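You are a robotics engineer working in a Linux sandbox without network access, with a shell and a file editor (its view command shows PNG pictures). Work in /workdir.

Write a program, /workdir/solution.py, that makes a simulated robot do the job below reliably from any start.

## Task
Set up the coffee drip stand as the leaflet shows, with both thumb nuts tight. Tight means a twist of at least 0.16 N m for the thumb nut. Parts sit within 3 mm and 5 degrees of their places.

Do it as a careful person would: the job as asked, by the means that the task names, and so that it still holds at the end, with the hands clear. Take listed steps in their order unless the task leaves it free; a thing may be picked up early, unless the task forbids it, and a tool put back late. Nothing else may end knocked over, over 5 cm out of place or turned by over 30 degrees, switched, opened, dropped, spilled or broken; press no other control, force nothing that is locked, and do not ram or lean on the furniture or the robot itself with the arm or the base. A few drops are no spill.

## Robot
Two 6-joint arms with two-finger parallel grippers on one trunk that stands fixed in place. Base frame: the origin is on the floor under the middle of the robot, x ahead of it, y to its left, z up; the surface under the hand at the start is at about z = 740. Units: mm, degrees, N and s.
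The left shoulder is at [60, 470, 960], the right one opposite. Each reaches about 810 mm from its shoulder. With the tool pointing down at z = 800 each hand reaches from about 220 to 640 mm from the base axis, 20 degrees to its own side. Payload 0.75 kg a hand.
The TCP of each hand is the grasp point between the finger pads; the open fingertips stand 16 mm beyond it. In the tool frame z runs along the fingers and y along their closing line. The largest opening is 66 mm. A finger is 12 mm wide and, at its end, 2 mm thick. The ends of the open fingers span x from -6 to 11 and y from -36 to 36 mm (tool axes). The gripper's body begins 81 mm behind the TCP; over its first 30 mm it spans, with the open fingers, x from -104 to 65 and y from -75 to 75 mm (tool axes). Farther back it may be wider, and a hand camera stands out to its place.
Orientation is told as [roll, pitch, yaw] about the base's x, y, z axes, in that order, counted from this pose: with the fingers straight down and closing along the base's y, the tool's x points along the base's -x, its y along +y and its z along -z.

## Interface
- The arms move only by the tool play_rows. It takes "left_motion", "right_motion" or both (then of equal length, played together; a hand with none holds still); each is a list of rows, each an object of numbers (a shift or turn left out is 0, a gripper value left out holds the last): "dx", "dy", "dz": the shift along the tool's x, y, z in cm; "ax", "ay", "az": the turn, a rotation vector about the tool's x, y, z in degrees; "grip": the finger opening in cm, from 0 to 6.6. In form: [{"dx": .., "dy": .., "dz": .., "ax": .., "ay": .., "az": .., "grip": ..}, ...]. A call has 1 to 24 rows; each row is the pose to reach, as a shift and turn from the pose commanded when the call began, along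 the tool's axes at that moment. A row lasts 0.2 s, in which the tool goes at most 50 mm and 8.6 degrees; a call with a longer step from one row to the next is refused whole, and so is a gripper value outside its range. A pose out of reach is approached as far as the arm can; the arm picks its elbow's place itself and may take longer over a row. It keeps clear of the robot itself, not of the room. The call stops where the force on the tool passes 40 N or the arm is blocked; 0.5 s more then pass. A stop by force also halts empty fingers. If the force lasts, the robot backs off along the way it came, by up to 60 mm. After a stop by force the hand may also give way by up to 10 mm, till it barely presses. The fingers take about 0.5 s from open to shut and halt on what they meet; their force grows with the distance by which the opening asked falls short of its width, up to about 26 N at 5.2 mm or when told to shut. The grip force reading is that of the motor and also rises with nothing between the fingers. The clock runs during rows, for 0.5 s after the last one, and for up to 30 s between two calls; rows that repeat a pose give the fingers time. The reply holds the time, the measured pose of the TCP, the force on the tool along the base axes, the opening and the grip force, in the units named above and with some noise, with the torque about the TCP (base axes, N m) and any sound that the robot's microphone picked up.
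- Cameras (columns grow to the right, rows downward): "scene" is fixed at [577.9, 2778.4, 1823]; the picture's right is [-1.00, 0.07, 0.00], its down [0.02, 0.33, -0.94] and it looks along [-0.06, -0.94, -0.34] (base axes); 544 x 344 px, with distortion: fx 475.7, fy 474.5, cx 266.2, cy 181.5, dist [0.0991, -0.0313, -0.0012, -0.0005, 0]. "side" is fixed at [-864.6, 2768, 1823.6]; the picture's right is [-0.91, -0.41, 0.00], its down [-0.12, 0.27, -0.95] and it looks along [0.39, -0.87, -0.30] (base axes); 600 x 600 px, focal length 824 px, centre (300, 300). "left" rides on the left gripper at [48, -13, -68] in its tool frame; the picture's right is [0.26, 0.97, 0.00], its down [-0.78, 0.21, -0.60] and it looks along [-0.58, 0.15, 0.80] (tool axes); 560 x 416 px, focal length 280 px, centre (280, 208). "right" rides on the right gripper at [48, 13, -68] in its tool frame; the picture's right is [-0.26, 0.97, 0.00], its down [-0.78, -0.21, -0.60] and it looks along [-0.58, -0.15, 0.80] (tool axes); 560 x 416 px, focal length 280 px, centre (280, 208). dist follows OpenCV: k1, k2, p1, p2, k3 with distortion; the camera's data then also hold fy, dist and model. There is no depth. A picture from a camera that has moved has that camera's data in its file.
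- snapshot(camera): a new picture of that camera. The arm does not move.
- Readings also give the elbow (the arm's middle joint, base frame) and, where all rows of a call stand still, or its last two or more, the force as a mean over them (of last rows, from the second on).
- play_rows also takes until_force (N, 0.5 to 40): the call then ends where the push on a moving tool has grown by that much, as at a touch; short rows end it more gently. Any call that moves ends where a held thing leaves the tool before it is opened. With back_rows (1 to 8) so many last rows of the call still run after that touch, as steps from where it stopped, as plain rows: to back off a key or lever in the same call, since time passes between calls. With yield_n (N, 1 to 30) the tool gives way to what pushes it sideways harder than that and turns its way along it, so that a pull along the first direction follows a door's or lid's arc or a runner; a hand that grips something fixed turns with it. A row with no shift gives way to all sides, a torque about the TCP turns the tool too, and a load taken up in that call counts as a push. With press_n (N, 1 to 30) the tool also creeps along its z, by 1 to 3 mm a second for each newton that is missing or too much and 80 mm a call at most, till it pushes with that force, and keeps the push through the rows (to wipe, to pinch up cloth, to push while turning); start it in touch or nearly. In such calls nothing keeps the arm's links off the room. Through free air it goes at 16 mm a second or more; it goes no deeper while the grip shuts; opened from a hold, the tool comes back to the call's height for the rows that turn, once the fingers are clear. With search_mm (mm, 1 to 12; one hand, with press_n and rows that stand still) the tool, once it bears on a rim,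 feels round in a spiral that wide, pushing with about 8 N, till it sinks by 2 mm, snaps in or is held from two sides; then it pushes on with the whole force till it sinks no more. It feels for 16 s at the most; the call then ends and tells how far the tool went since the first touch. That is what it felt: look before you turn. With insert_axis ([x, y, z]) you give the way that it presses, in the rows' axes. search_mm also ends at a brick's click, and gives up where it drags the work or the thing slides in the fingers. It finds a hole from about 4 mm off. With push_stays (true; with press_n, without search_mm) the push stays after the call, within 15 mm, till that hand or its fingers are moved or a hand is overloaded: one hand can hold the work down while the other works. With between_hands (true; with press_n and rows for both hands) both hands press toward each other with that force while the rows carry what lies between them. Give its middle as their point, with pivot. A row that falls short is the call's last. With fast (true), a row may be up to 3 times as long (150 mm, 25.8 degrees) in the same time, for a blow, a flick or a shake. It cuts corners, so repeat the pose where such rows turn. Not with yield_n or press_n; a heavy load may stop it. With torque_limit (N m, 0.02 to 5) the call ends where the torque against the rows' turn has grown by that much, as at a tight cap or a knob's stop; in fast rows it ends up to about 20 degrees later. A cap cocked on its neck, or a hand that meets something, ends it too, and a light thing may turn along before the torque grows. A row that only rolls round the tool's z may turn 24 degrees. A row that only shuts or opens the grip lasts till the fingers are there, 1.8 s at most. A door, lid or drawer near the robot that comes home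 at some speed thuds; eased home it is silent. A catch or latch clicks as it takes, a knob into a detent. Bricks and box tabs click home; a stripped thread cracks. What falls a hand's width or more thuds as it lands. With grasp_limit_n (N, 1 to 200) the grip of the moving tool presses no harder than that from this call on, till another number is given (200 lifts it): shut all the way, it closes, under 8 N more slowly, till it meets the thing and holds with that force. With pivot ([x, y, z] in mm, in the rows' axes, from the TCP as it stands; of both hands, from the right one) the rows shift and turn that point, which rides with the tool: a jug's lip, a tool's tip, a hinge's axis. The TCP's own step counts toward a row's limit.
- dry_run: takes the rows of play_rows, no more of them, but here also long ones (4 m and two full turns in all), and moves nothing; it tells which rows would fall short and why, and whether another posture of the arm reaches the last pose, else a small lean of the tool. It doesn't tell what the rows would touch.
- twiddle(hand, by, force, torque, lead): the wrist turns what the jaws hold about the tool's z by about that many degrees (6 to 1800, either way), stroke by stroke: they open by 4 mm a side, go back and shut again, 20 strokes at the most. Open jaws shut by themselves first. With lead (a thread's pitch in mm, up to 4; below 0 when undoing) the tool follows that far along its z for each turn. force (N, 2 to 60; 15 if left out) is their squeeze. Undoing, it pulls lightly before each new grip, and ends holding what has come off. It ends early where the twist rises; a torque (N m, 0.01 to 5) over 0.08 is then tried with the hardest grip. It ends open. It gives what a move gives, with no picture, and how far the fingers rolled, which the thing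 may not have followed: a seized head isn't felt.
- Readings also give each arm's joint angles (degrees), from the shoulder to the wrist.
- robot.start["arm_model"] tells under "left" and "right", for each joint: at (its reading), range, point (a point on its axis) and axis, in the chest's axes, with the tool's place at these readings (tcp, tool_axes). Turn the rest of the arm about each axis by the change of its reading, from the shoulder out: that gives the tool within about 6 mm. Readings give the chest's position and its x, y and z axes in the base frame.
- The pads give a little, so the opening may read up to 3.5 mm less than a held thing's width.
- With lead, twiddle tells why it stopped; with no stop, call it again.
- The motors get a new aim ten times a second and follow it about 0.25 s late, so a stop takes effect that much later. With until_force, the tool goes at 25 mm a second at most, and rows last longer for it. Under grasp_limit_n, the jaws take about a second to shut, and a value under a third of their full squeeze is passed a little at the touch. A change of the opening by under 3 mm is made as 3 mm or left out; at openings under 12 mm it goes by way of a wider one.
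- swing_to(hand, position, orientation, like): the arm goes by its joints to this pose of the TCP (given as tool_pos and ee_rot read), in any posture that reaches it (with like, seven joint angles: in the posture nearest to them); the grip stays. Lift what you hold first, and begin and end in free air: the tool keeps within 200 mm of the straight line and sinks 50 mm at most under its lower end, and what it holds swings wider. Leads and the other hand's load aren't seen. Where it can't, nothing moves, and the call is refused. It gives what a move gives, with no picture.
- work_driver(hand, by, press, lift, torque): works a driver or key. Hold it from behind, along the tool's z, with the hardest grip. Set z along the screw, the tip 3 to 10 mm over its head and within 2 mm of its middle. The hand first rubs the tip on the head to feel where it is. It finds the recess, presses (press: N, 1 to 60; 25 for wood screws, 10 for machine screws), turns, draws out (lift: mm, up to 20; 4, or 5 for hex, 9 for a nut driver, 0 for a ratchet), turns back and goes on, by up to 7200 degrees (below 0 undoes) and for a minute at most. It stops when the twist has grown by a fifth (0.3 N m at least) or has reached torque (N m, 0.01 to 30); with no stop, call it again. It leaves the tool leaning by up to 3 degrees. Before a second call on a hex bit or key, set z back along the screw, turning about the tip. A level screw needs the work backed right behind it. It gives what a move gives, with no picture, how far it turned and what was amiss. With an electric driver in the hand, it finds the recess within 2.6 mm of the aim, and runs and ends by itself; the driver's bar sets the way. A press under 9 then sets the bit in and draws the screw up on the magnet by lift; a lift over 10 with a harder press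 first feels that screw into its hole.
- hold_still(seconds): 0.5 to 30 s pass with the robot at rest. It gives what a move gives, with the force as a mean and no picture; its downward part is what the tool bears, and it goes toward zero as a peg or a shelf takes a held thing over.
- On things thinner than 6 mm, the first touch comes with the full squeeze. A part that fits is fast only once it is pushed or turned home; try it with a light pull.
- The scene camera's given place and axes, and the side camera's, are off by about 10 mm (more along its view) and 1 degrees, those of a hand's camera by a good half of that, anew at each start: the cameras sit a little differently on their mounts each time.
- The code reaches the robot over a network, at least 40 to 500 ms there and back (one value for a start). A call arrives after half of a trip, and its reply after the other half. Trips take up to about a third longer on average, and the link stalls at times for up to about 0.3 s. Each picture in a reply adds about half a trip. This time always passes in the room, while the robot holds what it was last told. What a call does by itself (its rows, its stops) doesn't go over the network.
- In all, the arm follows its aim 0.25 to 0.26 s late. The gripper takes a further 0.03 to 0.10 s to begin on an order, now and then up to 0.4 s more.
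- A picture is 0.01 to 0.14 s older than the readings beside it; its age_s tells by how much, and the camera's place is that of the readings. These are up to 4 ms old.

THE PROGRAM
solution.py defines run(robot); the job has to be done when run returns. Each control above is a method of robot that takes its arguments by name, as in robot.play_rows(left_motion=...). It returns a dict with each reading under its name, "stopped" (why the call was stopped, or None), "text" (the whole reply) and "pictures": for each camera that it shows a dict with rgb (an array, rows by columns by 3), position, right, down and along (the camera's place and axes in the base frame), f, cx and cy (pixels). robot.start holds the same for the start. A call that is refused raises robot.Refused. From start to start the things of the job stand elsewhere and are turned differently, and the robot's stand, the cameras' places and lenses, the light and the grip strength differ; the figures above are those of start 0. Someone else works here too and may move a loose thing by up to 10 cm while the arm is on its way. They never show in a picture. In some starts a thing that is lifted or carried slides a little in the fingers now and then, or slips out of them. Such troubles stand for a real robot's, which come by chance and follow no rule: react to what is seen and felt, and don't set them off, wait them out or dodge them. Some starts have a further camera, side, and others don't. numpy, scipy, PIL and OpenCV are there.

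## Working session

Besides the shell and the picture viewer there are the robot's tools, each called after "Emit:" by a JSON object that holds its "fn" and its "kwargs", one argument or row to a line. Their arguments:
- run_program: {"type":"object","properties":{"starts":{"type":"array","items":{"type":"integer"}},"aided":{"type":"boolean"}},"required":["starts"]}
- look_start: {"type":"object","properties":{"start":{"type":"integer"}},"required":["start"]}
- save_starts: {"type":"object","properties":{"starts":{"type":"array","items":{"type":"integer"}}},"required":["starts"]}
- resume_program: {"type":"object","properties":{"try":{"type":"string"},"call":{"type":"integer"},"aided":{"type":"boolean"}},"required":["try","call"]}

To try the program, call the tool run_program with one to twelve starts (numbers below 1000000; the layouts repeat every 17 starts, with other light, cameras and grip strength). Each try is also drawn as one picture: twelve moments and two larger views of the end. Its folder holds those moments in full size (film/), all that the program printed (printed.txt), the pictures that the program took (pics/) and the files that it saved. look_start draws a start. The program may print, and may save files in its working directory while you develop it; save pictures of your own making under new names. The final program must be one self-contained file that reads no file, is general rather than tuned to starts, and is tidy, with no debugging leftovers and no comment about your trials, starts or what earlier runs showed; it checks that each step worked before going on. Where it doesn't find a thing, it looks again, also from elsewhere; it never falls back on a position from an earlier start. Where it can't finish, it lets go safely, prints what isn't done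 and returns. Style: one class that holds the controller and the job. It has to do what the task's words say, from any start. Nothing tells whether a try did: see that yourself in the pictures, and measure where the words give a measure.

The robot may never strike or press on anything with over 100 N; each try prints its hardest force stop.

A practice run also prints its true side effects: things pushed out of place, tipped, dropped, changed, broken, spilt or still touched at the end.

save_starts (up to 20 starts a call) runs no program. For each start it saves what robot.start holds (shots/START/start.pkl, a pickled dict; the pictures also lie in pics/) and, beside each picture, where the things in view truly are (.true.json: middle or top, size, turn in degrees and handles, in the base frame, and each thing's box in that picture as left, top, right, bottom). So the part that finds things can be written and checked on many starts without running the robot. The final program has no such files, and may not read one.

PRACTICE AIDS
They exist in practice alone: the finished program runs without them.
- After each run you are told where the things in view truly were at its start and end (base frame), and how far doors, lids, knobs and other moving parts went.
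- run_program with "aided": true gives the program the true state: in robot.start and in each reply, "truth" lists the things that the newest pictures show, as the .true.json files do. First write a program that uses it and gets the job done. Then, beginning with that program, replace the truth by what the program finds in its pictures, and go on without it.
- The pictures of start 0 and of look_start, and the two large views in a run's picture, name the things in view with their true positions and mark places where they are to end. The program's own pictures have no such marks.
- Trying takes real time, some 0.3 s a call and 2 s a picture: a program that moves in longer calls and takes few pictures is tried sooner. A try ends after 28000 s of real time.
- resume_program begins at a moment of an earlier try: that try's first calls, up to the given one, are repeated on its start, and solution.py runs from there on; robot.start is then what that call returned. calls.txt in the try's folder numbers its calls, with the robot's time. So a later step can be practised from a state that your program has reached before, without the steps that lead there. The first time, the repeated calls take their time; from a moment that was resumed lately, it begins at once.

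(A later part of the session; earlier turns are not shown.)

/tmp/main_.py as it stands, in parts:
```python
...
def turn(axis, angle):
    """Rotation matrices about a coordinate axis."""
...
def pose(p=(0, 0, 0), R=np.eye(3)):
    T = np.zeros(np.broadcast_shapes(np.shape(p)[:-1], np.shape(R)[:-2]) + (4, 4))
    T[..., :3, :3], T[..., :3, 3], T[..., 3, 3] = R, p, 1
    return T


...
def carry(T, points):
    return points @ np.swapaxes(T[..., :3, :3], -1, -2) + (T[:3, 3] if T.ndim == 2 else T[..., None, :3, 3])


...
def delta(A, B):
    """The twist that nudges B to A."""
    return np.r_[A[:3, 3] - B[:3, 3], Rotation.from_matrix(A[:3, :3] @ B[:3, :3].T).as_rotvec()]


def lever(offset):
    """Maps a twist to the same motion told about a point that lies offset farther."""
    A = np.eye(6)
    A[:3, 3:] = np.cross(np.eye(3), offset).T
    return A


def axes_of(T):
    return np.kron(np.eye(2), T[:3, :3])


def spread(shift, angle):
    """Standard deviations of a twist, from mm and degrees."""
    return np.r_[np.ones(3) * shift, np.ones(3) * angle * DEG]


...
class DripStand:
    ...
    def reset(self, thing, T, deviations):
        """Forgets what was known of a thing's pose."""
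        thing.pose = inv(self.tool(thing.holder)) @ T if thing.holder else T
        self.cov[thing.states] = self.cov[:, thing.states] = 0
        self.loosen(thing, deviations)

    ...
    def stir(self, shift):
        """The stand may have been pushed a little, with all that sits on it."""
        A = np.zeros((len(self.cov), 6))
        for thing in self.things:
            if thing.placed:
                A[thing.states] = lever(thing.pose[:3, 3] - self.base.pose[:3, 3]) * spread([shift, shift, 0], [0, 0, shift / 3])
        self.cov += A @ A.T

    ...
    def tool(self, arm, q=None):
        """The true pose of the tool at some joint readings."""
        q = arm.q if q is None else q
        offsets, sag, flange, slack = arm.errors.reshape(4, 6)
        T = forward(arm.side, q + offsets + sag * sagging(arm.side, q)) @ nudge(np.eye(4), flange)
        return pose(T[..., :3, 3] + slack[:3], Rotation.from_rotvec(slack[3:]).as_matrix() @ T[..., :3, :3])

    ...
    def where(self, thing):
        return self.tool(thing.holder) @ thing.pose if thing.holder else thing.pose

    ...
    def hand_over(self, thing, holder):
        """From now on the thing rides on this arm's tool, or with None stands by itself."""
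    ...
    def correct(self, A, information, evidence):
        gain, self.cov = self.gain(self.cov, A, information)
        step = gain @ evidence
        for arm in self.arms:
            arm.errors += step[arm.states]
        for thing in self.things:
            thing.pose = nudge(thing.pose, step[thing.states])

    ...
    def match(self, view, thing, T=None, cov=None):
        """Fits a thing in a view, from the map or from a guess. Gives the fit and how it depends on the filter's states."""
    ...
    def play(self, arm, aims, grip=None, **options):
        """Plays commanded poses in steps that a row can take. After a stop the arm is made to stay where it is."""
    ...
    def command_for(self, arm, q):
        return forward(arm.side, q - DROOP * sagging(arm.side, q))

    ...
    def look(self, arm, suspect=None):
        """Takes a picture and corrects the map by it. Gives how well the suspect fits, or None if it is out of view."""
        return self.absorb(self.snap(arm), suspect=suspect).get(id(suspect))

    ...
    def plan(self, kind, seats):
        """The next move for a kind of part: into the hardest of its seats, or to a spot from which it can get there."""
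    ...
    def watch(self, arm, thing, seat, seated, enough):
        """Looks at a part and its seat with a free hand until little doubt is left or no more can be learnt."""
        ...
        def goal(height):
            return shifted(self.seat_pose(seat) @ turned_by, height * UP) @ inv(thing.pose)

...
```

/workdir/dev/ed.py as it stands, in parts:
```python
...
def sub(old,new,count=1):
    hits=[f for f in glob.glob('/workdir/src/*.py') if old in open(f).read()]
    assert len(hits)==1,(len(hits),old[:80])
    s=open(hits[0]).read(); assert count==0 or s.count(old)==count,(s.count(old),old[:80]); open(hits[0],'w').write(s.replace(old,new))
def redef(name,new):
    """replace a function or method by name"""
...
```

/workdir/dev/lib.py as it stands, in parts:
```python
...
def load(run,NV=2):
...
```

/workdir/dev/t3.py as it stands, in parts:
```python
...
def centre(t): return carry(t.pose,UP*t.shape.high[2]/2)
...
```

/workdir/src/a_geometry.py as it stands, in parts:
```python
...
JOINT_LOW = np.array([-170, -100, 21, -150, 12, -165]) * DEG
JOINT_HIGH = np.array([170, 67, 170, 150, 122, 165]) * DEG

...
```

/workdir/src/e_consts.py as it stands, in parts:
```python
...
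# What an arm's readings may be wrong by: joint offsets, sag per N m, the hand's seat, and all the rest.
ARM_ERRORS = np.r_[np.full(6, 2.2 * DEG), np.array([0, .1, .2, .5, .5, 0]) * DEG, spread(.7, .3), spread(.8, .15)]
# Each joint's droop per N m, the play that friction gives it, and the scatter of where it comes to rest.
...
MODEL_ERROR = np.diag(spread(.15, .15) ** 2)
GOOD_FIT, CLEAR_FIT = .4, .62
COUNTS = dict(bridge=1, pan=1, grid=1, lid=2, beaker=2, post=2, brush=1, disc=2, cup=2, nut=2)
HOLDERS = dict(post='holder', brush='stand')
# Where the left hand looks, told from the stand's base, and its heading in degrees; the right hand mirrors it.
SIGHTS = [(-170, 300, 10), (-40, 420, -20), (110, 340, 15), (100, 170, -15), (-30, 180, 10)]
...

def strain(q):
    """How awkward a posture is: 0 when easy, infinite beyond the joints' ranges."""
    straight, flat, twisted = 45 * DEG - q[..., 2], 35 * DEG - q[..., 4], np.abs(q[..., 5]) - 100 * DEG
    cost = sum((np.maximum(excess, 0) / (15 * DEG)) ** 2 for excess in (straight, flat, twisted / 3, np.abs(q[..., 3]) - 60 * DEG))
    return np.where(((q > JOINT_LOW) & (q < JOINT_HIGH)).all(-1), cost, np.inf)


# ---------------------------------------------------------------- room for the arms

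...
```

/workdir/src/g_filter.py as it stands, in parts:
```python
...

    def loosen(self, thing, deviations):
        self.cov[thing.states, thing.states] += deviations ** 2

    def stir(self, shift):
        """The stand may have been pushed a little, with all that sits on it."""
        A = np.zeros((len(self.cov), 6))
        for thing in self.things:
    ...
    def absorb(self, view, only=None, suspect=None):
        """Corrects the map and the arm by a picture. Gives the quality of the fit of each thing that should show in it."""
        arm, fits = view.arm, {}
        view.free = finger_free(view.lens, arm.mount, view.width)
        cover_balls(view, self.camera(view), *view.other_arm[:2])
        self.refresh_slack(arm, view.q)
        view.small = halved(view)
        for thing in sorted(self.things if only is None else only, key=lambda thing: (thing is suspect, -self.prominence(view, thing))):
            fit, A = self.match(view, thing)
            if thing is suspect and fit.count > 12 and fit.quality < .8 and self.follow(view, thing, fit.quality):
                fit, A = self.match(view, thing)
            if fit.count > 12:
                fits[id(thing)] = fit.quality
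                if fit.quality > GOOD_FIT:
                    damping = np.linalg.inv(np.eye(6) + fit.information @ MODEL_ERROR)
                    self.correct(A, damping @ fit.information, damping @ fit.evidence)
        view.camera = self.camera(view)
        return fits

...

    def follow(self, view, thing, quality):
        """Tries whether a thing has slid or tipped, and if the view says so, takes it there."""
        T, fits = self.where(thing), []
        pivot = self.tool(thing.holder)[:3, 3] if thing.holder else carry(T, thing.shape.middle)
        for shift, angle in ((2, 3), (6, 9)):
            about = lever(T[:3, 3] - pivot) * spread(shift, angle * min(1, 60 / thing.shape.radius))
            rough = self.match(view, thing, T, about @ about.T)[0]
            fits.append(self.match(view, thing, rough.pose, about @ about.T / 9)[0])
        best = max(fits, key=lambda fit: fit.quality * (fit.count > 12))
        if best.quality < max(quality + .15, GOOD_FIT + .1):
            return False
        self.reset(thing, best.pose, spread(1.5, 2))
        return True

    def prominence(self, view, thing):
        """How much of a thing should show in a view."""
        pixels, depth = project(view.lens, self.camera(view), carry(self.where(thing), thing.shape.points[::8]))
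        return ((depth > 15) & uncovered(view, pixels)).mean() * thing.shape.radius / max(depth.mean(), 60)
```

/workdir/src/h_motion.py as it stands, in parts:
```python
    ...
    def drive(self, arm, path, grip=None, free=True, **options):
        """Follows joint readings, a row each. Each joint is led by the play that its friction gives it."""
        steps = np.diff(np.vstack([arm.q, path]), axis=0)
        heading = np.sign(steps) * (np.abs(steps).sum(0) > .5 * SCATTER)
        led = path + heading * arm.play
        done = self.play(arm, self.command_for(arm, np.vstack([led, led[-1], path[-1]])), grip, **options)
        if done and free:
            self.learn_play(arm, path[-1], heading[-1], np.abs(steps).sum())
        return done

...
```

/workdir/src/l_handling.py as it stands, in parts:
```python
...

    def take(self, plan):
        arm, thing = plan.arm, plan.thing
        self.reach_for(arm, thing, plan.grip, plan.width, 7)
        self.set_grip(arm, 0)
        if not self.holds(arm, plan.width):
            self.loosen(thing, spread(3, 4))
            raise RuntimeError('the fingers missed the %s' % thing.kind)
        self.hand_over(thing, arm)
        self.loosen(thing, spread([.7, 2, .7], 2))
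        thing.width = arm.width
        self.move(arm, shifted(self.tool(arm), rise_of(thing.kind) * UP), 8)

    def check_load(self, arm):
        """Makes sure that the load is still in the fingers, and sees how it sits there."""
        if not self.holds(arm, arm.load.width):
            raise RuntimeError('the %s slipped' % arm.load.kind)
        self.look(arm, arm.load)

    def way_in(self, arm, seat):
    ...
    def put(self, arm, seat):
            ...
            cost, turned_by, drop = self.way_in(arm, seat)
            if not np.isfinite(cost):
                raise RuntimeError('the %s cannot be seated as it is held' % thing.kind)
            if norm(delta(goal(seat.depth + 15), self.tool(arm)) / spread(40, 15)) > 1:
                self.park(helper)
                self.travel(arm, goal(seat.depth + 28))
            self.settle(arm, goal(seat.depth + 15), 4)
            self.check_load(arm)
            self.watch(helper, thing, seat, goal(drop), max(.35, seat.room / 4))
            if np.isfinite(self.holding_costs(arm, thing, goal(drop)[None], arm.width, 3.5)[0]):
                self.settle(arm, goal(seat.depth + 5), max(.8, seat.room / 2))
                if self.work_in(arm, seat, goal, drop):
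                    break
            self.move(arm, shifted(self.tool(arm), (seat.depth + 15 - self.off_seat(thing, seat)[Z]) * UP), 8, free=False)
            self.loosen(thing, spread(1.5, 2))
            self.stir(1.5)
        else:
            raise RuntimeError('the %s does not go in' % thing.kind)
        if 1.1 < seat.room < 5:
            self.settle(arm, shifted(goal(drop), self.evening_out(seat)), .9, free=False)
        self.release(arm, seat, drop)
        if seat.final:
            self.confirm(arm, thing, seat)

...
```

```bash
cd /workdir && cat dev/trace.py dev/full.py dev/ed.py dev/t6.py dev/show.py dev/lib.py dev/tru.py
```

```text
import pickle, time, traceback
np.set_printoptions(precision=1,suppress=True,linewidth=200)
class Traced(DripStand):
    """dev only: logs what the program does"""
    def __init__(s,robot):
        class R:
            start=robot.start; Refused=robot.Refused
            def __getattr__(r,n):
                def f(**kw):
                    s.calls+=1
                    try: rep=getattr(robot,n)(**kw)
                    except robot.Refused as e:
                        s.say('  REFUSED',n,e); raise
                    s.last=(n,kw); s.t=rep.get('t',s.t)
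                    if 'truth' in rep and n=='snapshot': s.truth=rep['truth']
                    s.raw.append((n,kw,{k:v for k,v in rep.items() if k!='pictures'}))
                    if rep.get('stopped') or 'out of reach' in rep['text']: s.say('  STOP',rep.get('stopped'),'|',rep['text'][:120].replace('\n',' '))
                    snd=[l for l in rep['text'].split('\n') if 'sound' in l.lower() or 'thud' in l or 'heard' in l]
                    if snd: s.say('  SOUND',snd)
                    return rep
                return f
        if len(robot.start.get('pictures',{}))<2:
            R.start=dict(robot.hold_still(seconds=.5),pictures={n:robot.snapshot(camera=n)['pictures'][n] for n in('left','right')})
        s.calls=0; s.t=0; s.raw=[]; s.shots=[]; s.out=open('log.txt','w'); s.truth=None; s.t0=time.process_time(); s.troubles=[]; s.w0=time.time()
        super().__init__(R())
    def say(s,*a): print(f'{s.calls:4d} {s.t:5.0f}',*a,file=s.out,flush=True)
    def snap(s,arm):
        v=super().snap(arm); v.call=s.calls; return v
    def absorb(s,v,only=None,suspect=None):
        F=super().absorb(v,only,suspect)
        if only is None:
            s.shots.append(dict(call=v.call,arm=v.arm.name,camera=v.camera,mount=v.arm.mount,width=v.width,other=v.other_arm,lens=(v.lens.focal,v.lens.centre),things=[(t.kind,s.where(t),F.get(id(t))) for t in s.things],truth=s.truth))
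            txt=' '.join(f"{'*' if t.holder else '?' if t is suspect else ''}{t.kind[:4]}:{F[id(t)]:.2f}" for t in s.things if id(t) in F and (t.holder or t is s.base or t is suspect or (s.seat and any(t is u for u in s.seat.supports))))
            s.say('  look',v.arm.name[0],txt, *[f'| hand {a.load.kind} {delta(a.load.pose,s.held0[a.name])/spread(1,1)}' for a in s.arms if a.load], s.miss())
        return F
    seat=None; held0={}
    def follow(s,view,thing,quality):
        T=s.where(thing); r=super().follow(view,thing,quality)
        if r: s.say('  FOLLOWED',thing.kind,f'{quality:.2f}',delta(s.where(thing),T)/spread(1,1))
        return r
    def miss(s):
        for a in s.arms:
            if a.load and s.seat is not None:
                return f'| off {s.off_seat(a.load,s.seat)} tilt {tilt_of(s.where(a.load))/DEG:.1f} sd {s.doubt(a.load,s.seat,s.cov):.2f}'
        return ''
    def hand_over(s,thing,holder):
        super().hand_over(thing,holder)
        if holder: s.held0[holder.name]=thing.pose
    def settle(s,arm,goal,*a,**k):
        c=s.calls; r=super().settle(arm,goal,*a,**k); s.say('  settle',s.calls-c,(delta(s.tool(arm),goal)/spread(1,1))[:3]); return r
    def set_grip(s,arm,width,**k):
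        T=s.tool(arm); r=super().set_grip(arm,width,**k); s.say(f'  grip {width:.0f} -> {arm.width:.1f} f{s.reply[arm.name+"_finger_force"]} moved',delta(s.tool(arm),T)[:3]); return r
    def plan(s,kind,seats):
        t=time.process_time(); r=super().plan(kind,seats); s.say(f'  plan cpu {time.process_time()-t:.1f}'); return r
    def take(s,plan):
        thing=plan.thing; T=s.where(thing)@plan.grip; s.say('TAKE',thing.kind,plan.arm.name,f'cost {plan.cost:.1f} at',s.where(thing)[:3,3],f'tilt {tilt_of(thing.pose)/DEG:.0f} grip',(plan.grip@[0,0,10,1])[:3],f'lean {180-tilt_of(T)/DEG:.0f} heading {np.arctan2(-T[0,1],T[1,1])/DEG:.0f}'); return super().take(plan)
    def put(s,arm,seat,*a,**k):
        s.seat=seat; thing=arm.load; s.say('PUT',thing.kind,arm.name,s.seat_pose(seat)[:3,3],'' if seat.final else 'STAGED')
        try: return super().put(arm,seat,*a,**k)
        finally:
            s.seat=None; s.say('  end off',s.off_seat(thing,seat),f'tilt {tilt_of(s.where(thing))/DEG:.1f}')
    def vantage(s,arm,thing,seat,seated):
        t=time.process_time(); T,d=super().vantage(arm,thing,seat,seated); s.say(f'  vantage {s.doubt(thing,seat,s.cov):.2f}->{d:.2f} cpu {time.process_time()-t:.1f}',None if T is None else T[:3,3]); return T,d
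    def rub(s,arm,goal,radius,*a,**k):
        r=super().rub(arm,goal,radius,*a,**k); s.say(f'  rub {radius}',(delta(s.tool(arm),goal)/spread(1,1)),'F',s.reply[arm.name+'_ft_force'],s.miss()); return r
    def stroke(s,arm,seat,*a,**k):
        r=super().stroke(arm,seat,*a,**k); s.say('  STROKE',np.round(r[0]/DEG),r[1:],s.off_seat(seat.part,seat)); return r
    def report(s,trouble):
        s.say('SETBACK',repr(trouble)); s.troubles.append(f'{s.calls}:{trouble}')
    def forget(s,thing):
        s.say('  FORGET',thing.kind); return super().forget(thing)
    def adopt(s,kind,fits,views):
        r=super().adopt(kind,fits,views)
        for t,f in zip(r,fits): s.say('  adopt',kind,f'{f.quality:.2f}',t.pose[:3,3],f'tilt {tilt_of(t.pose)/DEG:.0f}')
        return r
    def do_step(s,kind):
        s.state(kind); s.dump(); return super().do_step(kind)
    def dump(s):
        s.say(f'cpu {time.process_time()-s.t0:.0f} wall {time.time()-s.w0:.0f}')
        pickle.dump(dict(shots=s.shots,raw=s.raw),open('trace.pkl','wb'))
    def state(s,name):
        d=dict(things=[{k:(v.name if k=='holder' and v else v) for k,v in vars(t).items() if k!='shape'} for t in s.things],cov=s.cov,board=s.board,arms=[{k:v for k,v in vars(a).items() if k not in('load','lens')} for a in s.arms],calls=s.calls)
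        pickle.dump(d,open('before_'+name+'.pkl','wb')); s.say('STATE',name)
    def restore(s,d):
        s.things=[Record(**t,shape=SHAPES[t['kind']]) for t in d['things']]; s.cov=d['cov']; s.base=s.things[0]; s.board=d['board']
        for a,b in zip(s.arms,d['arms']): vars(a).update(b)
        for t in s.things:
            if t.holder: t.holder=s.arms[t.holder=='right']; t.holder.load=t; s.held0[t.holder.name]=t.pose
def run(robot):
    j=Traced(robot)
    try: j.assemble()
    except Exception: j.say(traceback.format_exc()); print('CRASH',traceback.format_exc()[-300:])
    j.state('end'); j.dump(); print(f'{j.calls} calls {j.t:.0f}s', *j.troubles[:12],sep='; ')
import glob
def sub(old,new,count=1):
    hits=[f for f in glob.glob('/workdir/src/*.py') if old in open(f).read()]
    assert len(hits)==1,(len(hits),old[:80])
    s=open(hits[0]).read(); assert count==0 or s.count(old)==count,(s.count(old),old[:80]); open(hits[0],'w').write(s.replace(old,new))
def redef(name,new):
    """replace a function or method by name"""
    import re
    for f in glob.glob('/workdir/src/*.py'):
        s=open(f).read(); m=re.search(r'^( *)def '+name+r'\(',s,re.M)
        if m:
            ind=len(m.group(1)); e=re.compile(r'\n\n*(?= {0,%d}\S)'%ind).search(s,m.end()); end=e.start() if e else len(s.rstrip('\n'))
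            open(f,'w').write(s[:m.start()]+new.strip('\n')+s[end:] if new else s[:m.start()]+s[end:].lstrip('\n')); return
    raise KeyError(name)
exec(open('/workdir/dev/lib.py').read())
def fake(s):
    L=pickle.load(open(f'/workdir/runs/008_start17/log.pkl','rb'))
    class R: start=L[0][2]
    j=DripStand(R); j.base=j.add_thing('base',pose([*BASES[s],748]),spread(1,1)); j.board=j.base.pose
    for t in layout(s):
        T=true_pose(t); c=np.array(t['centre'],float)
        if t['tilt']:
            r=c[:2]-BASES[s]-BOARD.mean(0); over=np.abs(r)-(BOARD[1]-BOARD.mean(0)); k=over.argmax(); out=np.eye(3)[k]*np.sign(r[k])
            R_=Rotation.from_rotvec(np.cross(UP,out)*t['tilt']*DEG).as_matrix()@T[:3,:3]; T=pose(c-R_[:,2]*SHAPES[t['kind']].high[2]/2,R_)
        j.add_thing(t['kind'],T,spread(1,1))
        if t['kind'] in HOLDERS: j.add_thing(HOLDERS[t['kind']],T,spread(1,1))
    for a in j.arms: a.q=j.joints_for(a,hand_pose([300,400*a.side,1060]))
    return j
if __name__=='__main__':
  for s in [int(a) for a in sys.argv[1:]] or range(17):
    j=fake(s); t0=time.time(); out=[]
    for kind in STEPS:
        seats=j.seats_for(kind)
        for _ in range(6):
            if all(x.part for x in seats): break
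            try: p=j.plan(kind,[x for x in seats if not x.part])
            except RuntimeError as e:
                out.append('!!'+kind+str(e)[:8]); t=[t for t in j.parts(kind) if not t.placed]
                for a,x in zip(t,[x for x in seats if not x.part]): a.pose=j.seat_pose(x); a.placed=True; x.part=a
                break
            t=p.thing; out.append(f"{kind[:4]}{p.arm.name[0].upper()}{p.cost:.0f}/{180-tilt_of(p.grip)/DEG:.0f}"+('' if p.seat.final else '>'))
            t.pose=j.seat_pose(p.seat)
            if p.seat.final: t.placed=True; p.seat.part=t
        if kind=='nut':
            for x in seats:
                if x.part:
                    x.place=x.place-RUN*UP
                    try: a,g=j.strokes_for(x.part,x); out.append(f'[{a.name[0]}{(len(g)-1)*7.5:.0f}/{180-tilt_of(g[0])/DEG:.0f}]')
                    except RuntimeError: out.append('!!screw')
    print(s,f'{time.time()-t0:.0f}s',*out,flush=True)
"""usage: show.py run call [call...] [-k zoom] [-c x0,y0,x1,y1] [-raw]"""
exec(open('/workdir/dev/lib.py').read())
a=sys.argv[1:]; raw='-raw' in a; a=[x for x in a if x!='-raw']
def opt(n,d):
    if n in a: i=a.index(n); v=a[i+1]; del a[i:i+2]; return v
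    return d
k=int(opt('-k',1)); box=[int(x) for x in opt('-c','0,0,560,416').split(',')]; cols=int(opt('-n',3))
run=glob.glob(f'/workdir/runs/{a[0]}*')[0]; S={s['call']:s for s in pickle.load(open(run+'/trace.pkl','rb'))['shots']}; ims=[]
RAW=pickle.load(open(run+'/trace.pkl','rb'))['raw']; C=[k+1 for k,r in enumerate(RAW) if r[0]=='snapshot']
PIC=dict(zip(C[::-1],sorted(glob.glob(run+'/pics/*.png'),key=lambda f:-int(os.path.basename(f).split('_')[0]))))
for c in map(int,a[1:]):
    f=PIC[c]; v=develop(np.array(Image.open(f).convert('RGB')))
    if c in S and not raw:
        s=S[c]; v.lens=Record(focal=s['lens'][0],centre=s["lens"][1],size=(416,560)); v.camera=s['camera']; v.free=finger_free(v.lens,s['mount'],s["width"])
        if s.get('other') is not None: cover_balls(v,v.camera,*s['other'][:2])
        B=[(SHAPES[t[0]],t[1]) for t in s['things']]; im=overlay(Record(things=B,bodies=lambda:B),v,k=k)
    else: im=cv2.resize(shown(v.image),None,fx=k,fy=k,interpolation=cv2.INTER_CUBIC)
    im=np.ascontiguousarray(im[box[1]*k:box[3]*k,box[0]*k:box[2]*k]); cv2.putText(im,str(c),(4,14),0,.5,(255,0,0),2); ims.append(im)
sheet(ims,min(cols,len(ims)))
import pickle,time,glob,sys,json,os
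for f in sorted(glob.glob('/workdir/src/[a-y]_*.py')): SRC=globals().get('SRC','')+open(f).read()
open('/tmp/main_.py','w').write(SRC); exec(compile(SRC,'/tmp/main_.py','exec'))
from PIL import Image
np.set_printoptions(precision=2,suppress=True,linewidth=200)
def sheet(ims,cols,name='a',scale=1):
    H,W=ims[0].shape[:2]; rows=(len(ims)+cols-1)//cols; S=np.zeros((H*rows,W*cols,3),np.uint8)
    for k,im in enumerate(ims): S[k//cols*H:k//cols*H+H,k%cols*W:k%cols*W+W]=im
    Image.fromarray(cv2.resize(S,None,fx=scale,fy=scale,interpolation=cv2.INTER_AREA) if scale!=1 else S).save(f'/workdir/v/{name}.png')
def shown(image): return np.uint8(255*np.clip(image/1.1,0,1)**.7)
KIND={'drip pan':'pan','drip grid':'grid','stand bridge':'bridge','coffee brush':'brush','coffee beaker':'beaker','filter cup':'cup','press disc':'disc','filter lid':'lid','stand post':'post','thumb nut':'nut'}
BASES={**{s:(510,-35) for s in range(17)},0:(460,15),3:(460,15),1:(560,15),12:(560,15),16:(560,15),2:(560,-35),4:(510,-85),6:(610,-35),11:(510,-135)}
def layout(s):
    T={}
    for f in glob.glob(f'/workdir/shots/{s%17}/pics/000_*.true.json'):
        L=json.load(open(f)); L=L.get('things',L) if isinstance(L,dict) else L
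        for t in L:
            if t['name'] in KIND: T[(KIND[t['name']],tuple(t['centre']))]=t
    return [dict(t,kind=k) for (k,c),t in sorted(T.items())]
def nominal(side): return pose([47.4,-12.3*side,-67.8],Rotation.from_euler('ZXZ',[-90-14.83*side,36.64,180],True).as_matrix())
LENS=Record(focal=279.8,centre=np.array([279.5,207.5]))
def load(run,NV=2):
    L=pickle.load(open(f'/workdir/runs/{run}/log.pkl','rb'))
    class R: start=L[0][2]
    j=DripStand(R); views=[]
    for n,kw,rep in L[1:]:
        if n=='snapshot':
            R.snapshot=lambda camera:rep; R.hold_still=lambda seconds:j.reply; v=j.snap(j.arms[kw['camera']=='right']); v.truth=rep.get('truth'); views.append(v)
        elif 'left_tool_pos' in rep: j.note(rep)
    for a in j.arms:
        V=[v for v in views if v.arm is a][:NV]
        a.mount,q=fit_mount(V,a.mount); a.mq=q
    return j,views
def overlay(j,v,fits=None,k=1,camera=None):
    im=cv2.resize(shown(v.image),None,fx=k,fy=k,interpolation=cv2.INTER_CUBIC); B=j.bodies(); C=v.camera if camera is None else camera
    for i,t in enumerate(j.things):
        e=visible_edges(v,C,B,i)
        if len(e.points)<6: continue
        u=project(v.lens,C,carry(B[i][1],e.points))[0]; off,w,_=measure_edges(v,C,B[i][1],e,1.5)
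        for a,o,ww in zip(u,off,w): cv2.circle(im,tuple(int(x) for x in((a+.5)*k-.5)*8),4*k//2+2,(0,255,0) if ww>0 and abs(o)<1 else (255,0,255),-1,cv2.LINE_AA,3)
    return im
def true_pose(t):
    h=SHAPES[t['kind']].high[2]/2; return pose([*t['centre'][:2],t['centre'][2]-h],turn(Z,(t['yaw']+90)*DEG))
def crop(j,v,point,half=45,k=4,raw=False):
    u=project(v.lens,v.camera,np.array([point],float))[0][0].round().astype(int)
    im=cv2.resize(shown(v.image),None,fx=k,fy=k,interpolation=cv2.INTER_CUBIC) if raw else overlay(j,v,k=k)
    im=np.pad(im,((half*k,)*2,(half*k,)*2,(0,0))); u=np.clip(u,0,[559,415])*k
    return im[u[1]:u[1]+2*half*k,u[0]:u[0]+2*half*k]
def truth_map(s,run=None):
    j,V=load(run or f'008_start{s}')
    j.add_thing('base',pose([*BASES[s%17],748]),spread([1,1,.1],[.02,.02,.1]))
    for t in layout(s):
        if not t['tilt']:
            T=true_pose(t); T[2,3]=756 if t['kind']=='bridge' else 748
            j.add_thing(t['kind'],T,spread([.3,.3,.05],[.05,.05,.3]))
            if t['kind'] in('post','brush'): j.add_thing(dict(post='holder',brush='stand')[t['kind']],T,spread([.3,.3,.05],[.05,.05,.3]))
    for v in V+V: j.absorb(v)
    return j,V
"""tru.py run [kinds] : changes in true positions over time"""
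import pickle,glob,sys,numpy as np
run=glob.glob(f'/workdir/runs/{sys.argv[1]}*')[0]; R=pickle.load(open(run+'/trace.pkl','rb'))['raw']; known=[]; want=sys.argv[2].split(',') if len(sys.argv)>2 else None
for c,(n,kw,rep) in enumerate(R,1):
    for t in (rep.get('truth') or []) if n=='snapshot' else []:
        if want and not any(w in t['name'] for w in want): continue
        p=np.array(t.get('centre') or t.get('top'),float); key=(t['name'],tuple(p),t.get('tilt'))
        if key not in known:
            known.append(key); print(c,t['name'].split()[-1],p.astype(int).tolist(),t.get('yaw'),t.get('tilt') or '',end=' | ')
```

```bash
cd /workdir && cp -r src src_ctx5 && cat > /tmp/e1.py <<'EOF'
exec(open('/workdir/dev/ed.py').read())
sub("JOINT_HIGH = np.array([170, 67, 170, 150, 122, 165]) * DEG","JOINT_HIGH = np.array([170, 69, 170, 150, 124, 165]) * DEG")
sub("ARM_ERRORS = np.r_[np.full(6, 2.2 * DEG), np.array([0, .1, .2, .5, .5, 0]) * DEG,","ARM_ERRORS = np.r_[np.array([1.5, 1.2, 1.2, 2.5, 2.5, 2.5, 0, .1, .2, .5, .5, 0]) * DEG,")
redef('strain','''
def strain(q):
    """How awkward a posture is: 0 when easy, infinite beyond the joints' ranges."""
    stooped, straight, flat = q[..., 1] - 63 * DEG, 45 * DEG - q[..., 2], 35 * DEG - q[..., 4]
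    rolled, twisted = np.abs(q[..., 3]) - 60 * DEG, np.abs(q[..., 5]) - 100 * DEG
    cost = sum((np.maximum(excess, 0) / (15 * DEG)) ** 2 for excess in (4 * stooped, straight, flat, rolled, twisted / 3))
    return np.where(((q > JOINT_LOW) & (q < JOINT_HIGH)).all(-1), cost, np.inf)
''')
sub("""        done = self.play(arm, self.command_for(arm, np.vstack([led, led[-1], path[-1]])), grip, **options)""",
"""        rows = np.clip(np.vstack([led, led[-1], path[-1]]), JOINT_LOW - [0, 0, 4 * DEG, 0, 0, 0], JOINT_HIGH + .7 * DEG)
        done = self.play(arm, self.command_for(arm, rows), grip, **options)""")
redef('loosen','''
    def loosen(self, thing, deviations):
        """A thing may have moved by so much: about its origin, or if it is held, about the grip and along the tool's axes."""
        A = lever(thing.pose[:3, 3] * bool(thing.holder)) * deviations
        self.cov[np.ix_(thing.states, thing.states)] += A @ A.T
''')
sub("if thing is suspect and fit.count > 12 and fit.quality < .8 and self.follow","if thing is suspect and fit.count > 12 and fit.quality < CLEAR_FIT and self.follow")
redef('follow','''
    def follow(self, view, thing, quality):
        """Tries whether a thing has slid or tipped, and if the view says so, takes it there."""
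        T, fits, size = self.where(thing), [], min(1, 60 / thing.shape.radius)
        frame = self.tool(thing.holder) if thing.holder else pose(carry(T, thing.shape.middle))
        freedom = IN_HAND if thing.holder else spread(1, 1.5)
        swings = (-50, -25, 25, 50) if thing.holder and thing.shape.radius < 35 else ()
        for scale, swing in [(2, 0), (6, 0)] + [(4, swing) for swing in swings]:
            start = frame @ pose(R=turn(Y, swing * DEG)) @ inv(frame) @ T
            about = lever(start[:3, 3] - frame[:3, 3]) @ axes_of(frame) * scale * freedom * np.repeat([1, size], 3)
            rough = self.match(view, thing, start, about @ about.T)[0]
            fits.append(self.match(view, thing, rough.pose, about @ about.T / 9)[0])
        best = max(fits, key=lambda fit: fit.quality * (fit.count > 12))
        if best.quality < max(quality + .2, .55):
            return False
        self.reset(thing, best.pose, 2 * freedom)
        return True
''')
sub("GOOD_FIT, CLEAR_FIT = .4, .62\n","GOOD_FIT, CLEAR_FIT = .4, .62\n# How readily a held part slides and turns along the tool's axes.\nIN_HAND = spread([1, .2, 1], [1, 2, .5])\n")
sub("""        self.hand_over(thing, arm)
        self.loosen(thing, spread([.7, 2, .7], 2))
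        thing.width = arm.width
""","""        self.hand_over(thing, arm)
        self.centre(thing, plan.grip)
        thing.width = arm.width
""")
sub("""    def take(self, plan):""","""    def centre(self, thing, grip):
        \"\"\"Takes in that the closing fingers have centred a part and turned it square to their pads.\"\"\"
        self.loosen(thing, spread([.7, 2, .7], 3))
        A, information = np.zeros((6, len(self.cov))), np.diag(spread([1e3, .5, 1e3], [2.5, 1e3, 1.5]) ** -2)
        A[:, thing.states] = lever(-thing.pose[:3, 3])
        self.correct(A, information, information @ delta(np.eye(4), thing.pose @ grip))

    def take(self, plan):""")
sub("""            raise RuntimeError('the %s slipped' % arm.load.kind)
        self.look(arm, arm.load)""","""            raise RuntimeError('the %s slipped' % arm.load.kind)
        self.loosen(arm.load, .3 * IN_HAND)
        self.look(arm, arm.load)""")
sub("self.watch(helper, thing, seat, goal(drop), max(.35, seat.room / 4))","self.watch(helper, thing, seat, goal(drop), .35 if seat.final else 2.5)")
sub("""            self.loosen(thing, spread(1.5, 2))
            self.stir(1.5)""","""            self.loosen(thing, 2 * IN_HAND)
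            self.stir(1.5)""")
EOF
python3 /tmp/e1.py && cat dev/t7.py dev/t8.py dev/plan_view.py
```

```text
__name__='x'
exec(open('/workdir/dev/t6.py').read())
for s,kind in [(1,'grid'),(6,'grid'),(6,'pan'),(6,'bridge'),(11,'nut'),(12,'nut'),(12,'grid'),(16,'grid')]:
    j=fake(s)
    for k in STEPS:
        seats=j.seats_for(k)
        if k==kind: break
        for t,x in zip(j.parts(k),seats): t.pose=j.seat_pose(x); t.placed=True
    for t in j.parts(kind):
        tk=j.take_costs(t,t.pose); pt=[j.put_costs(t,x) for x in seats]
        print(s,kind,t.pose[:3,3],f'yaw {np.arctan2(t.pose[1,0],t.pose[0,0])/DEG:.0f} tilt {tilt_of(t.pose)/DEG:.0f}','take',tk.min((1,2)),'put',[p.min((1,2)) for p in pt])
__name__='x'
exec(open('/workdir/dev/t6.py').read())
def why(j,arm,t,W,room):
    G=GRIPS[t.kind]; T=(W@G.spins@G.pose[:,None]); w=np.broadcast_to(G.width[:,None],T.shape[:2]).ravel(); T=T.reshape(-1,4,4); n=0
    st=np.max([strain(j.joints_for(arm,at)) for at in (T,shifted(T,rise_of(t.kind)*UP),backed(T,50))],0)
    print(' ',arm.name,'reachable',np.isfinite(st).sum(),'of',len(st)); rows=[]
    for i in np.flatnonzero(np.isfinite(st)):
        c,r,wa=arm_balls(arm.side,T[i][None],opened(w[i],room)[None]); best=(9,)
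        for nm,b in [('fix',(FIXTURES,j.board))]+[(x.kind,(x.shape,x.pose if x is not t else W)) for x in j.things]:
            g=(gaps([b],c,r+wa)-r)[0]; k=(g/wa).argmin(); best=min(best,((g/wa)[k],nm,k,g[k]))
        lf=(r+10-gaps([(LEAFLET,j.board@LEAFLET_PLACE)],c,r+10)).max()
        rows.append((-best[0],f'   lean {180-tilt_of(T[i])/DEG:.0f} head {np.arctan2(T[i][1,2],T[i][0,2])/DEG:.0f} strain {st[i]:.1f} q {j.joints_for(arm,T[i])/DEG} hit {best[1]} ball {GRIPPER[best[2],:4] if best[2]<len(GRIPPER) else best[2]} gap {best[3]:.1f} leaf {lf:.0f}'))
    for r in sorted(rows)[:3]: print(r[1])
np.set_printoptions(precision=0)
for s,kind,what,a in [(1,'grid','put',1),(6,'grid','take',1),(6,'pan','take',0),(6,'bridge','put',0)]:
    j=fake(s)
    for k in STEPS:
        seats=j.seats_for(k)
        if k==kind: break
        for t,x in zip(j.parts(k),seats): t.pose=j.seat_pose(x); t.placed=True
    t=j.parts(kind)[0]; print(s,kind,what); why(j,j.arms[a],t,t.pose if what=='take' else j.seat_pose(seats[0]),7 if what=='take' else 3.5)
__name__='x'
exec(open('/workdir/dev/t6.py').read())
def top(j,title=''):
    im=np.full((560,420,3),255,np.uint8); P=lambda p:(int((p[0]-120)*.55),int((500-p[1])*.55))
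    b=j.board[:2,3]+BOARD; cv2.rectangle(im,P(b[0]),P(b[1]),(200,200,200),1)
    for s in(1,-1):
        for r in (600,700): cv2.circle(im,P(shoulder(s)),int(r*.55),(200,220,255),1)
    for t in j.things:
        if t.kind in('holder','stand'): continue
        u=np.array([P(p) for p in carry(t.pose,t.shape.points)]); cv2.polylines(im,[cv2.convexHull(u)],True,(0,0,0),1); cv2.putText(im,t.kind[:3]+(f'{tilt_of(t.pose)/DEG:.0f}' if tilt_of(t.pose)>.05 else ''),P(t.pose[:3,3]+[-18,-4,0]),0,.35,(255,0,0),1)
    cv2.putText(im,title,(5,280),0,.7,(0,0,255),2); return im
sheet([top(fake(int(s)),s) for s in sys.argv[1:]],4)
```

```bash
cd /workdir && grep -h "STROKE.*True" runs/017_*/log.txt | cut -c1-80; grep -n "STATE\|TAKE\|SETBACK" runs/017_start41/log.txt | cut -c1-170
```

```text
 448   858   STROKE 37.0 (True,) [ 0.  -0.4  0. ]
 454   865   STROKE 9.0 (True,) [ 0.  -0.4  0. ]
 473   888   STROKE 10.0 (True,) [-0.9  0.1 -1.4]
 479   896   STROKE 13.0 (True,) [-0.9  0.1 -1.4]
 496   917   STROKE 11.0 (True,) [-1.   0.1 -1.5]
 503   926   STROKE 13.0 (True,) [-1.   0.1 -1.5]
 520   947   STROKE 13.0 (True,) [-1.   0.1 -1.7]
 526   955   STROKE 13.0 (True,) [-1.   0.1 -1.7]
 544   977   STROKE 13.0 (True,) [-1.   0.1 -1.7]
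 551   987   STROKE 13.0 (True,) [-1.   0.1 -1.7]
 410   797   STROKE 35.0 (True,) [0.1 0.  0. ]
 417   805   STROKE 7.0 (True,) [0.1 0.  0. ]
 435   825   STROKE 10.0 (True,) [-0.  -2.3 -2.9]
 441   832   STROKE 8.0 (True,) [-0.  -2.3 -2.9]
 460   853   STROKE 7.0 (True,) [-0.  -2.2 -2.8]
 467   861   STROKE 11.0 (True,) [-0.  -2.2 -2.8]
 488   884   STROKE 8.0 (True,) [-0.1 -2.2 -2.6]
 494   890   STROKE 11.0 (True,) [-0.1 -2.2 -2.6]
 513   910   STROKE 8.0 (True,) [-0.1 -2.1 -2.4]
 518   916   STROKE 10.0 (True,) [-0.1 -2.1 -2.4]
 618  1262   STROKE 12.0 (True,) [-0.   0.3  0. ]
 624  1271   STROKE 14.0 (True,) [-0.   0.3  0. ]
 708  1503   STROKE 19.0 (True,) [-1.   0.6  0.4]
 715  1514   STROKE 32.0 (True,) [-1.   0.6  0.3]
 452   916   STROKE 22.0 (True,) [-0.1 -0.   0. ]
 458   923   STROKE 3.0 (True,) [-0.1 -0.   0. ]
 541  1164   STROKE 118.0 (True,) [-0.1 -0.3  0.1]
 548  1172   STROKE 3.0 (True,) [-0.1 -0.3  0.1]
31:  46    81 STATE pan
34:  46    81 TAKE pan left cost 2.2 at [641.7 372.8 748. ] tilt 0 grip [ 0.5 96.9 14.6] lean 15 heading 33
56:  79   150 STATE grid
59:  79   150 TAKE grid right cost 0.3 at [ 584.1 -334.3  747.7] tilt 0 grip [ 1.5  0.  24.3] lean 15 heading -1
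97: 139   279 STATE beaker
100: 139   279 TAKE beaker left cost 1.4 at [551.5 166.1 748. ] tilt 0 grip [ 6.   0.  52.7] lean 45 heading -90
118: 169   329 TAKE beaker left cost 0.3 at [454.4 283.1 747.9] tilt 0 grip [-2.5  2.5 50.8] lean 23 heading 45
136: 197   372 STATE post
139: 197   372 TAKE post left cost 4.4 at [501.4 358.9 747.8] tilt 0 grip [-0.  -0.8 80. ] lean 7 heading -1
156: 217   411 TAKE post left cost 0.2 at [436.4 360.7 748.1] tilt 1 grip [ 1.8  0.  80.2] lean 7 heading -94
181: 251   476 TAKE post right cost 0.2 at [412.7   3.3 747.9] tilt 0 grip [ 1.8  0.  80.2] lean 8 heading 91
203: 284   538 STATE bridge
206: 284   538 TAKE bridge right cost 0.9 at [367.5 -40.2 755.6] tilt 0 grip [  0.  -17.6   2.6] lean 23 heading 89
225: 311   588 STATE nut
228: 311   588 TAKE nut right cost 0.8 at [323.9 186.5 748.8] tilt 14 grip [-0.  -0.7 10.8] lean 44 heading 90
231: 315   598 SETBACK RuntimeError('the grip on the nut is blocked')
235: 317   601 TAKE nut right cost 1.0 at [322.9 182.2 748.6] tilt 1 grip [-0.4 -0.6 10.9] lean 37 heading 60
252: 343   642 TAKE nut left cost 0.2 at [367.5 310.4 748.1] tilt 0 grip [-0.4  0.4 10.6] lean 15 heading 45
426: 551  1176 STATE cup
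429: 551  1176 TAKE cup right cost 0.6 at [ 415.  -249.2  747.7] tilt 1 grip [-4.4  0.  37.3] lean 29 heading 90
451: 581  1233 SETBACK RuntimeError('the cup sits askew')
455: 583  1236 TAKE cup left cost 0.6 at [511.    7.7 891.8] tilt 0 grip [ 1.1  4.3 37.3] lean 30 heading -60
476: 615  1286 SETBACK RuntimeError('the cup sits askew')
480: 617  1289 TAKE cup left cost 0.6 at [510.7  10.2 891.3] tilt 1 grip [ 1.1  4.3 37.3] lean 31 heading -60
504: 656  1351 SETBACK RuntimeError('the cup sits askew')
508: 658  1354 TAKE cup left cost 0.6 at [511.3  11.1 890.5] tilt 1 grip [ 1.1  4.3 37.3] lean 30 heading -62
531: 690  1403 TAKE cup right cost 0.1 at [ 478.9 -355.4  747.6] tilt 0 grip [ 2.2  1.3 36.4] lean 15 heading -60
554: 721  1464 SETBACK RuntimeError('the cup sits askew')
558: 723  1467 TAKE cup right cost 0.1 at [510.8 -94.5 891.1] tilt 1 grip [ 2.5  0.7 36.4] lean 15 heading 14
580: 756  1523 SETBACK RuntimeError('the cup sits askew')
584: 758  1525 TAKE cup right cost 0.1 at [509.4 -94.8 892. ] tilt 0 grip [ 2.6  0.  36.4] lean 15 heading 14
604: 789  1570 SETBACK RuntimeError('the cup sits askew')
608: 791  1573 TAKE cup right cost 0.1 at [509.8 -95.7 891.2] tilt 0 grip [ 2.6  0.  36.4] lean 15 heading 14
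628: 815  1605 SETBACK RuntimeError('the cup sits askew')
632: 817  1608 TAKE cup right cost 0.1 at [509.7 -95.4 891.3] tilt 0 grip [ 2.6  0.  36.4] lean 15 heading 14
651: 843  1641 STATE disc
654: 843  1641 TAKE disc right cost 3.5 at [ 373.  -472.2  747.8] tilt 19 grip [ 0.9  0.  31.4] lean 11 heading -90
676: 877  1702 TAKE disc right cost 1.3 at [ 331.7 -255.1  747.7] tilt 0 grip [ 0.4  0.6 31.2] lean 15 heading -30
702: 913  1778 STATE lid
705: 913  1778 TAKE lid left cost 2.1 at [345.5 402.1 745. ] tilt 12 grip [ 0.8 -0.2 22.9] lean 19 heading 76
724: 941  1830 TAKE lid right cost 0.4 at [ 385.9 -331.1  747.5] tilt 0 grip [ 0.3  0.3 20.6] lean 15 heading -45
740: 969  1877 STATE brush
743: 969  1877 TAKE brush right cost 1.1 at [ 364.7 -416.1  747.4] tilt 0 grip [-2.1  1.2 66.8] lean 30 heading 60
772:1014  1961 STATE end
```

```bash
cd /workdir && sed -n 28,110p runs/017_start41/log.txt | cut -c1-200
```

```text
  46    81   adopt cup 0.55 [ 479.9 -355.   747.6] tilt 0
  46    81   adopt nut 0.85 [368.2 310.1 748. ] tilt 0
  46    81   adopt nut 0.68 [324.8 186.6 747.9] tilt 16
  46    81 STATE pan
  46    81 cpu 14 wall 104
  46    81   plan cpu 0.2
  46    81 TAKE pan left cost 2.2 at [641.7 372.8 748. ] tilt 0 grip [ 0.5 96.9 14.6] lean 15 heading 33
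  49    96   look l ?pan:0.97 
  50   100   settle 1 [0.9 0.3 0.1]
  52   101   look l ?pan:0.66 
  53   103   settle 1 [-0.5  0.6 -0.2]
  54   104   grip 0 -> 2.2 f31.6 moved [-0.2 -0.2 -0. ]
  55   106 PUT pan left [510.5 -42.1 766.2] 
  57   107   look l *pan:0.30 | hand pan [0. 0. 0. 0. 0. 0.] | off [129.5 414.9  -6.4] tilt 0.4 sd 3.29
  61   117   settle 2 [-0.4 -1.7  1.3]
  63   118   FOLLOWED pan 0.39 [ 0.4  0.7  0.1  0.1 -0.   0.2]
  63   118   look l base:0.48 *pan:0.55 | hand pan [-0.5  1.  -0.1 -0.7 -0.  -0.6] | off [-0.2 -1.9 21.9] tilt 0.4 sd 1.83
  63   118   vantage 1.83->0.47 cpu 0.8 [ 509.2 -104.5  904.9]
  66   126   look r base:0.76 *pan:0.58 | hand pan [-0.2  1.2  2.1 -1.1 -0.1 -0. ] | off [ 0.3 -1.4 19.4] tilt 1.0 sd 0.44
  66   126   vantage 0.44->0.32 cpu 0.8 [462.3 -99.1 904.2]
  69   132   look r base:0.65 *pan:0.61 | hand pan [-0.5  1.3  1.6 -1.2 -0.2 -0.1] | off [ 0.5 -0.8 20.4] tilt 1.0 sd 0.33
  73   138   settle 4 [-0.4  0.5 -0.1]
  74   140   rub 0 [ 1.2 -1.3  5.5 -0.1 -0.1 -0.1] F [-2.0, 2.1, 0.4] | off [ 1.  -1.3  3.1] tilt 0.1 sd 0.33
  75   145   rub 1.5 [ 0.2 -0.2  2.3 -0.  -0.2 -0.1] F [-6.8, 5.7, -1.6] | off [-0.  -0.2 -0.2] tilt 0.2 sd 0.41
  75   145   settle 0 [ 0.2 -0.2 -0.2]
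  76   146   grip 13 -> 13.3 f0.1 moved [-0.7 -0.6  0.2]
  79   150   look l base:0.63 ?pan:0.80 
  79   150   end off [-0.7 -0.4 -0. ] tilt 0.0
  79   150 STATE grid
  79   150 cpu 18 wall 196
  79   150   plan cpu 0.1
  79   150 TAKE grid right cost 0.3 at [ 584.1 -334.3  747.7] tilt 0 grip [ 1.5  0.  24.3] lean 15 heading -1
  83   159   look r ?grid:0.76 
  84   162   settle 1 [-0.8  0.4  0.4]
  86   163   look r ?grid:0.80 
  87   165   settle 1 [-0.2  0.3  0.7]
  88   166   grip 0 -> 5.2 f32.4 moved [-0.2 -0.2  0.1]
  89   168 PUT grid right [509.3 -42.9 769.7] 
  91   170   look r *grid:0.78 | hand grid [ 0.3 -0.  -0.3  0.  -0.1  0.1] | off [  72.6 -291.9   -1.4] tilt 0.6 sd 1.10
  94   178   settle 2 [-0.7  1.  -2.3]
  96   179   look r base:0.51 pan:0.21 *grid:0.76 | hand grid [ 0.4 -0.  -0.3  0.  -0.   0.2] | off [-1.3  0.1 26.8] tilt 0.3 sd 0.81
  96   179   vantage 0.81->0.51 cpu 1.6 [467.5  93.6 908.9]
  99   186   look l base:0.66 pan:0.45 *grid:0.79 | hand grid [ 0.3 -0.  -0.3  0.1 -0.1  0.2] | off [-0.6  0.9 29.6] tilt 0.0 sd 0.54
  99   186   vantage 0.54->0.40 cpu 1.6 [391.5  60.2 889.4]
 103   197   look l base:0.77 pan:0.36 *grid:0.68 | hand grid [ 0.3 -0.  -0.3  0.1 -0.1  0.2] | off [-0.2  1.1 31. ] tilt 0.1 sd 0.48
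 107   203   settle 4 [-0.4 -0.4  0.7]
 108   205   rub 0 [ 1.4  1.8  5.7  0.5 -0.3  0. ] F [5.2, 5.9, -1.5] | off [ 1.6  2.1 11.9] tilt 0.6 sd 0.48
 109   210   rub 1.5 [ 0.3  0.1  1.9 -0.1  0.1 -0.1] F [-6.1, -5.4, -3.1] | off [0.2 0.1 5.8] tilt 0.1 sd 0.54
 110   212   rub 0 [ 1.1  1.   4.7  0.3 -0.1  0. ] F [-2.0, -3.1, -2.6] | off [1.2 1.1 2.5] tilt 0.3 sd 0.54
 111   214   rub 0 [ 1.2  0.1  5.4  0.2 -0.2 -0. ] F [-7.2, -7.5, -1.8] | off [1.3 0.2 3. ] tilt 0.3 sd 0.54
 112   219   rub 1.5 [ 2.3  1.6  6.   0.5 -0.6 -0.3] F [11.3, 12.5, 2.6] | off [2.6 1.9 3.5] tilt 0.8 sd 0.59
 113   224   rub 3.0 [ 1.9  1.1  4.4  0.2 -0.4  0.1] F [2.0, 1.8, 0.9] | off [3.5 1.9 1.9] tilt 0.5 sd 0.76
 114   229   rub 4.5 [ 2.2  1.   4.2  0.2 -0.4  0.1] F [3.3, 4.3, 0.2] | off [4.7 1.8 1.7] tilt 0.5 sd 1.05
 116   232   settle 1 [1.2 1.1 0.9]
 118   234   look r base:0.61 pan:0.14 *grid:0.76 | hand grid [-0.2 -0.  -0.3  0.1 -1.6  0.2] | off [ 0.3  1.1 30.4] tilt 1.7 sd 0.85
 118   234   vantage 0.85->0.44 cpu 1.6 [418.9  75.2 903.8]
 121   240   look l base:0.70 pan:0.56 *grid:0.66 | hand grid [-0.2 -0.  -0.3  0.  -1.6  0.2] | off [ 0.4  0.8 31.4] tilt 1.8 sd 0.47
 121   240   vantage 0.47->0.36 cpu 1.6 [546.1 104.3 872.9]
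 125   252   look l base:0.54 pan:0.46 *grid:0.57 | hand grid [-0.3 -0.  -0.3  0.1 -1.8  0.2] | off [ 0.2  1.  32.9] tilt 1.9 sd 0.38
 129   258   settle 4 [ 0.9 -0.6  2.3]
 130   260   rub 0 [ 0.3  0.7  3.3  0.3 -0.1  0.1] F [-8.0, -8.7, -2.5] | off [0.4 0.8 9.5] tilt 0.3 sd 0.38
 131   262   rub 0 [ 0.7 -0.1  1.9  0.2 -0.2 -0.2] F [6.0, 6.4, -0.4] | off [0.8 0.  3.4] tilt 0.3 sd 0.38
 132   263   rub 0 [ 0.8  0.5  4.4  0.4 -0.4  0.2] F [11.1, 11.6, 3.5] | off [1.1 0.8 1.9] tilt 0.6 sd 0.38
 133   268   rub 1.5 [ 1.9  0.7  4.2  0.2 -0.4 -0. ] F [11.2, 10.6, 4.2] | off [2.1 0.8 1.7] tilt 0.5 sd 0.45
 134   273   rub 3.0 [ 0.1  0.9  3.7  0.3 -0.1  0. ] F [-1.0, 0.2, 0.6] | off [1.  1.1 1.2] tilt 0.4 sd 0.66
 135   275   settle 1 [ 0.1 -0.   5.2]
 136   276   grip 13 -> 13.3 f0.0 moved [0.5 0.4 1.7]
 139   279   look r base:0.66 pan:0.60 ?grid:0.79 
 139   279   end off [1.2 0.3 1.5] tilt 1.5
 139   279 STATE beaker
 139   279 cpu 29 wall 406
 139   279   plan cpu 0.6
 139   279 TAKE beaker left cost 1.4 at [551.5 166.1 748. ] tilt 0 grip [ 6.   0.  52.7] lean 45 heading -90
 143   289   look l base:0.62 ?beak:0.70 
 144   292   settle 1 [ 0.4  1.1 -1.6]
 146   293   look l base:0.39 ?beak:0.76 
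 149   298   settle 3 [ 0.1 -0.4 -0.3]
 150   300   grip 0 -> 53.5 f31.8 moved [0.  0.  0.1]
 151   301 PUT beaker left [510.  -93.5 785.4] 
 153   303   look l base:0.39 *beak:0.60 | hand beaker [ 0.5 -0.2 -0.9  0.2  0.8 -0.1] | off [ 40.5 261.3 -27.6] tilt 1.7 sd 0.83
 156   313   settle 1 [-0.5  0.3 -2.5]
 158   314   look l base:0.60 grid:0.78 *beak:0.57 | hand beaker [ 0.6 -0.3 -1.   0.2  0.8 -0.1] | off [-0.6  0.6 14.6] tilt 0.2 sd 0.56
 162   321   settle 4 [-0.4 -0.3  0.6]
```

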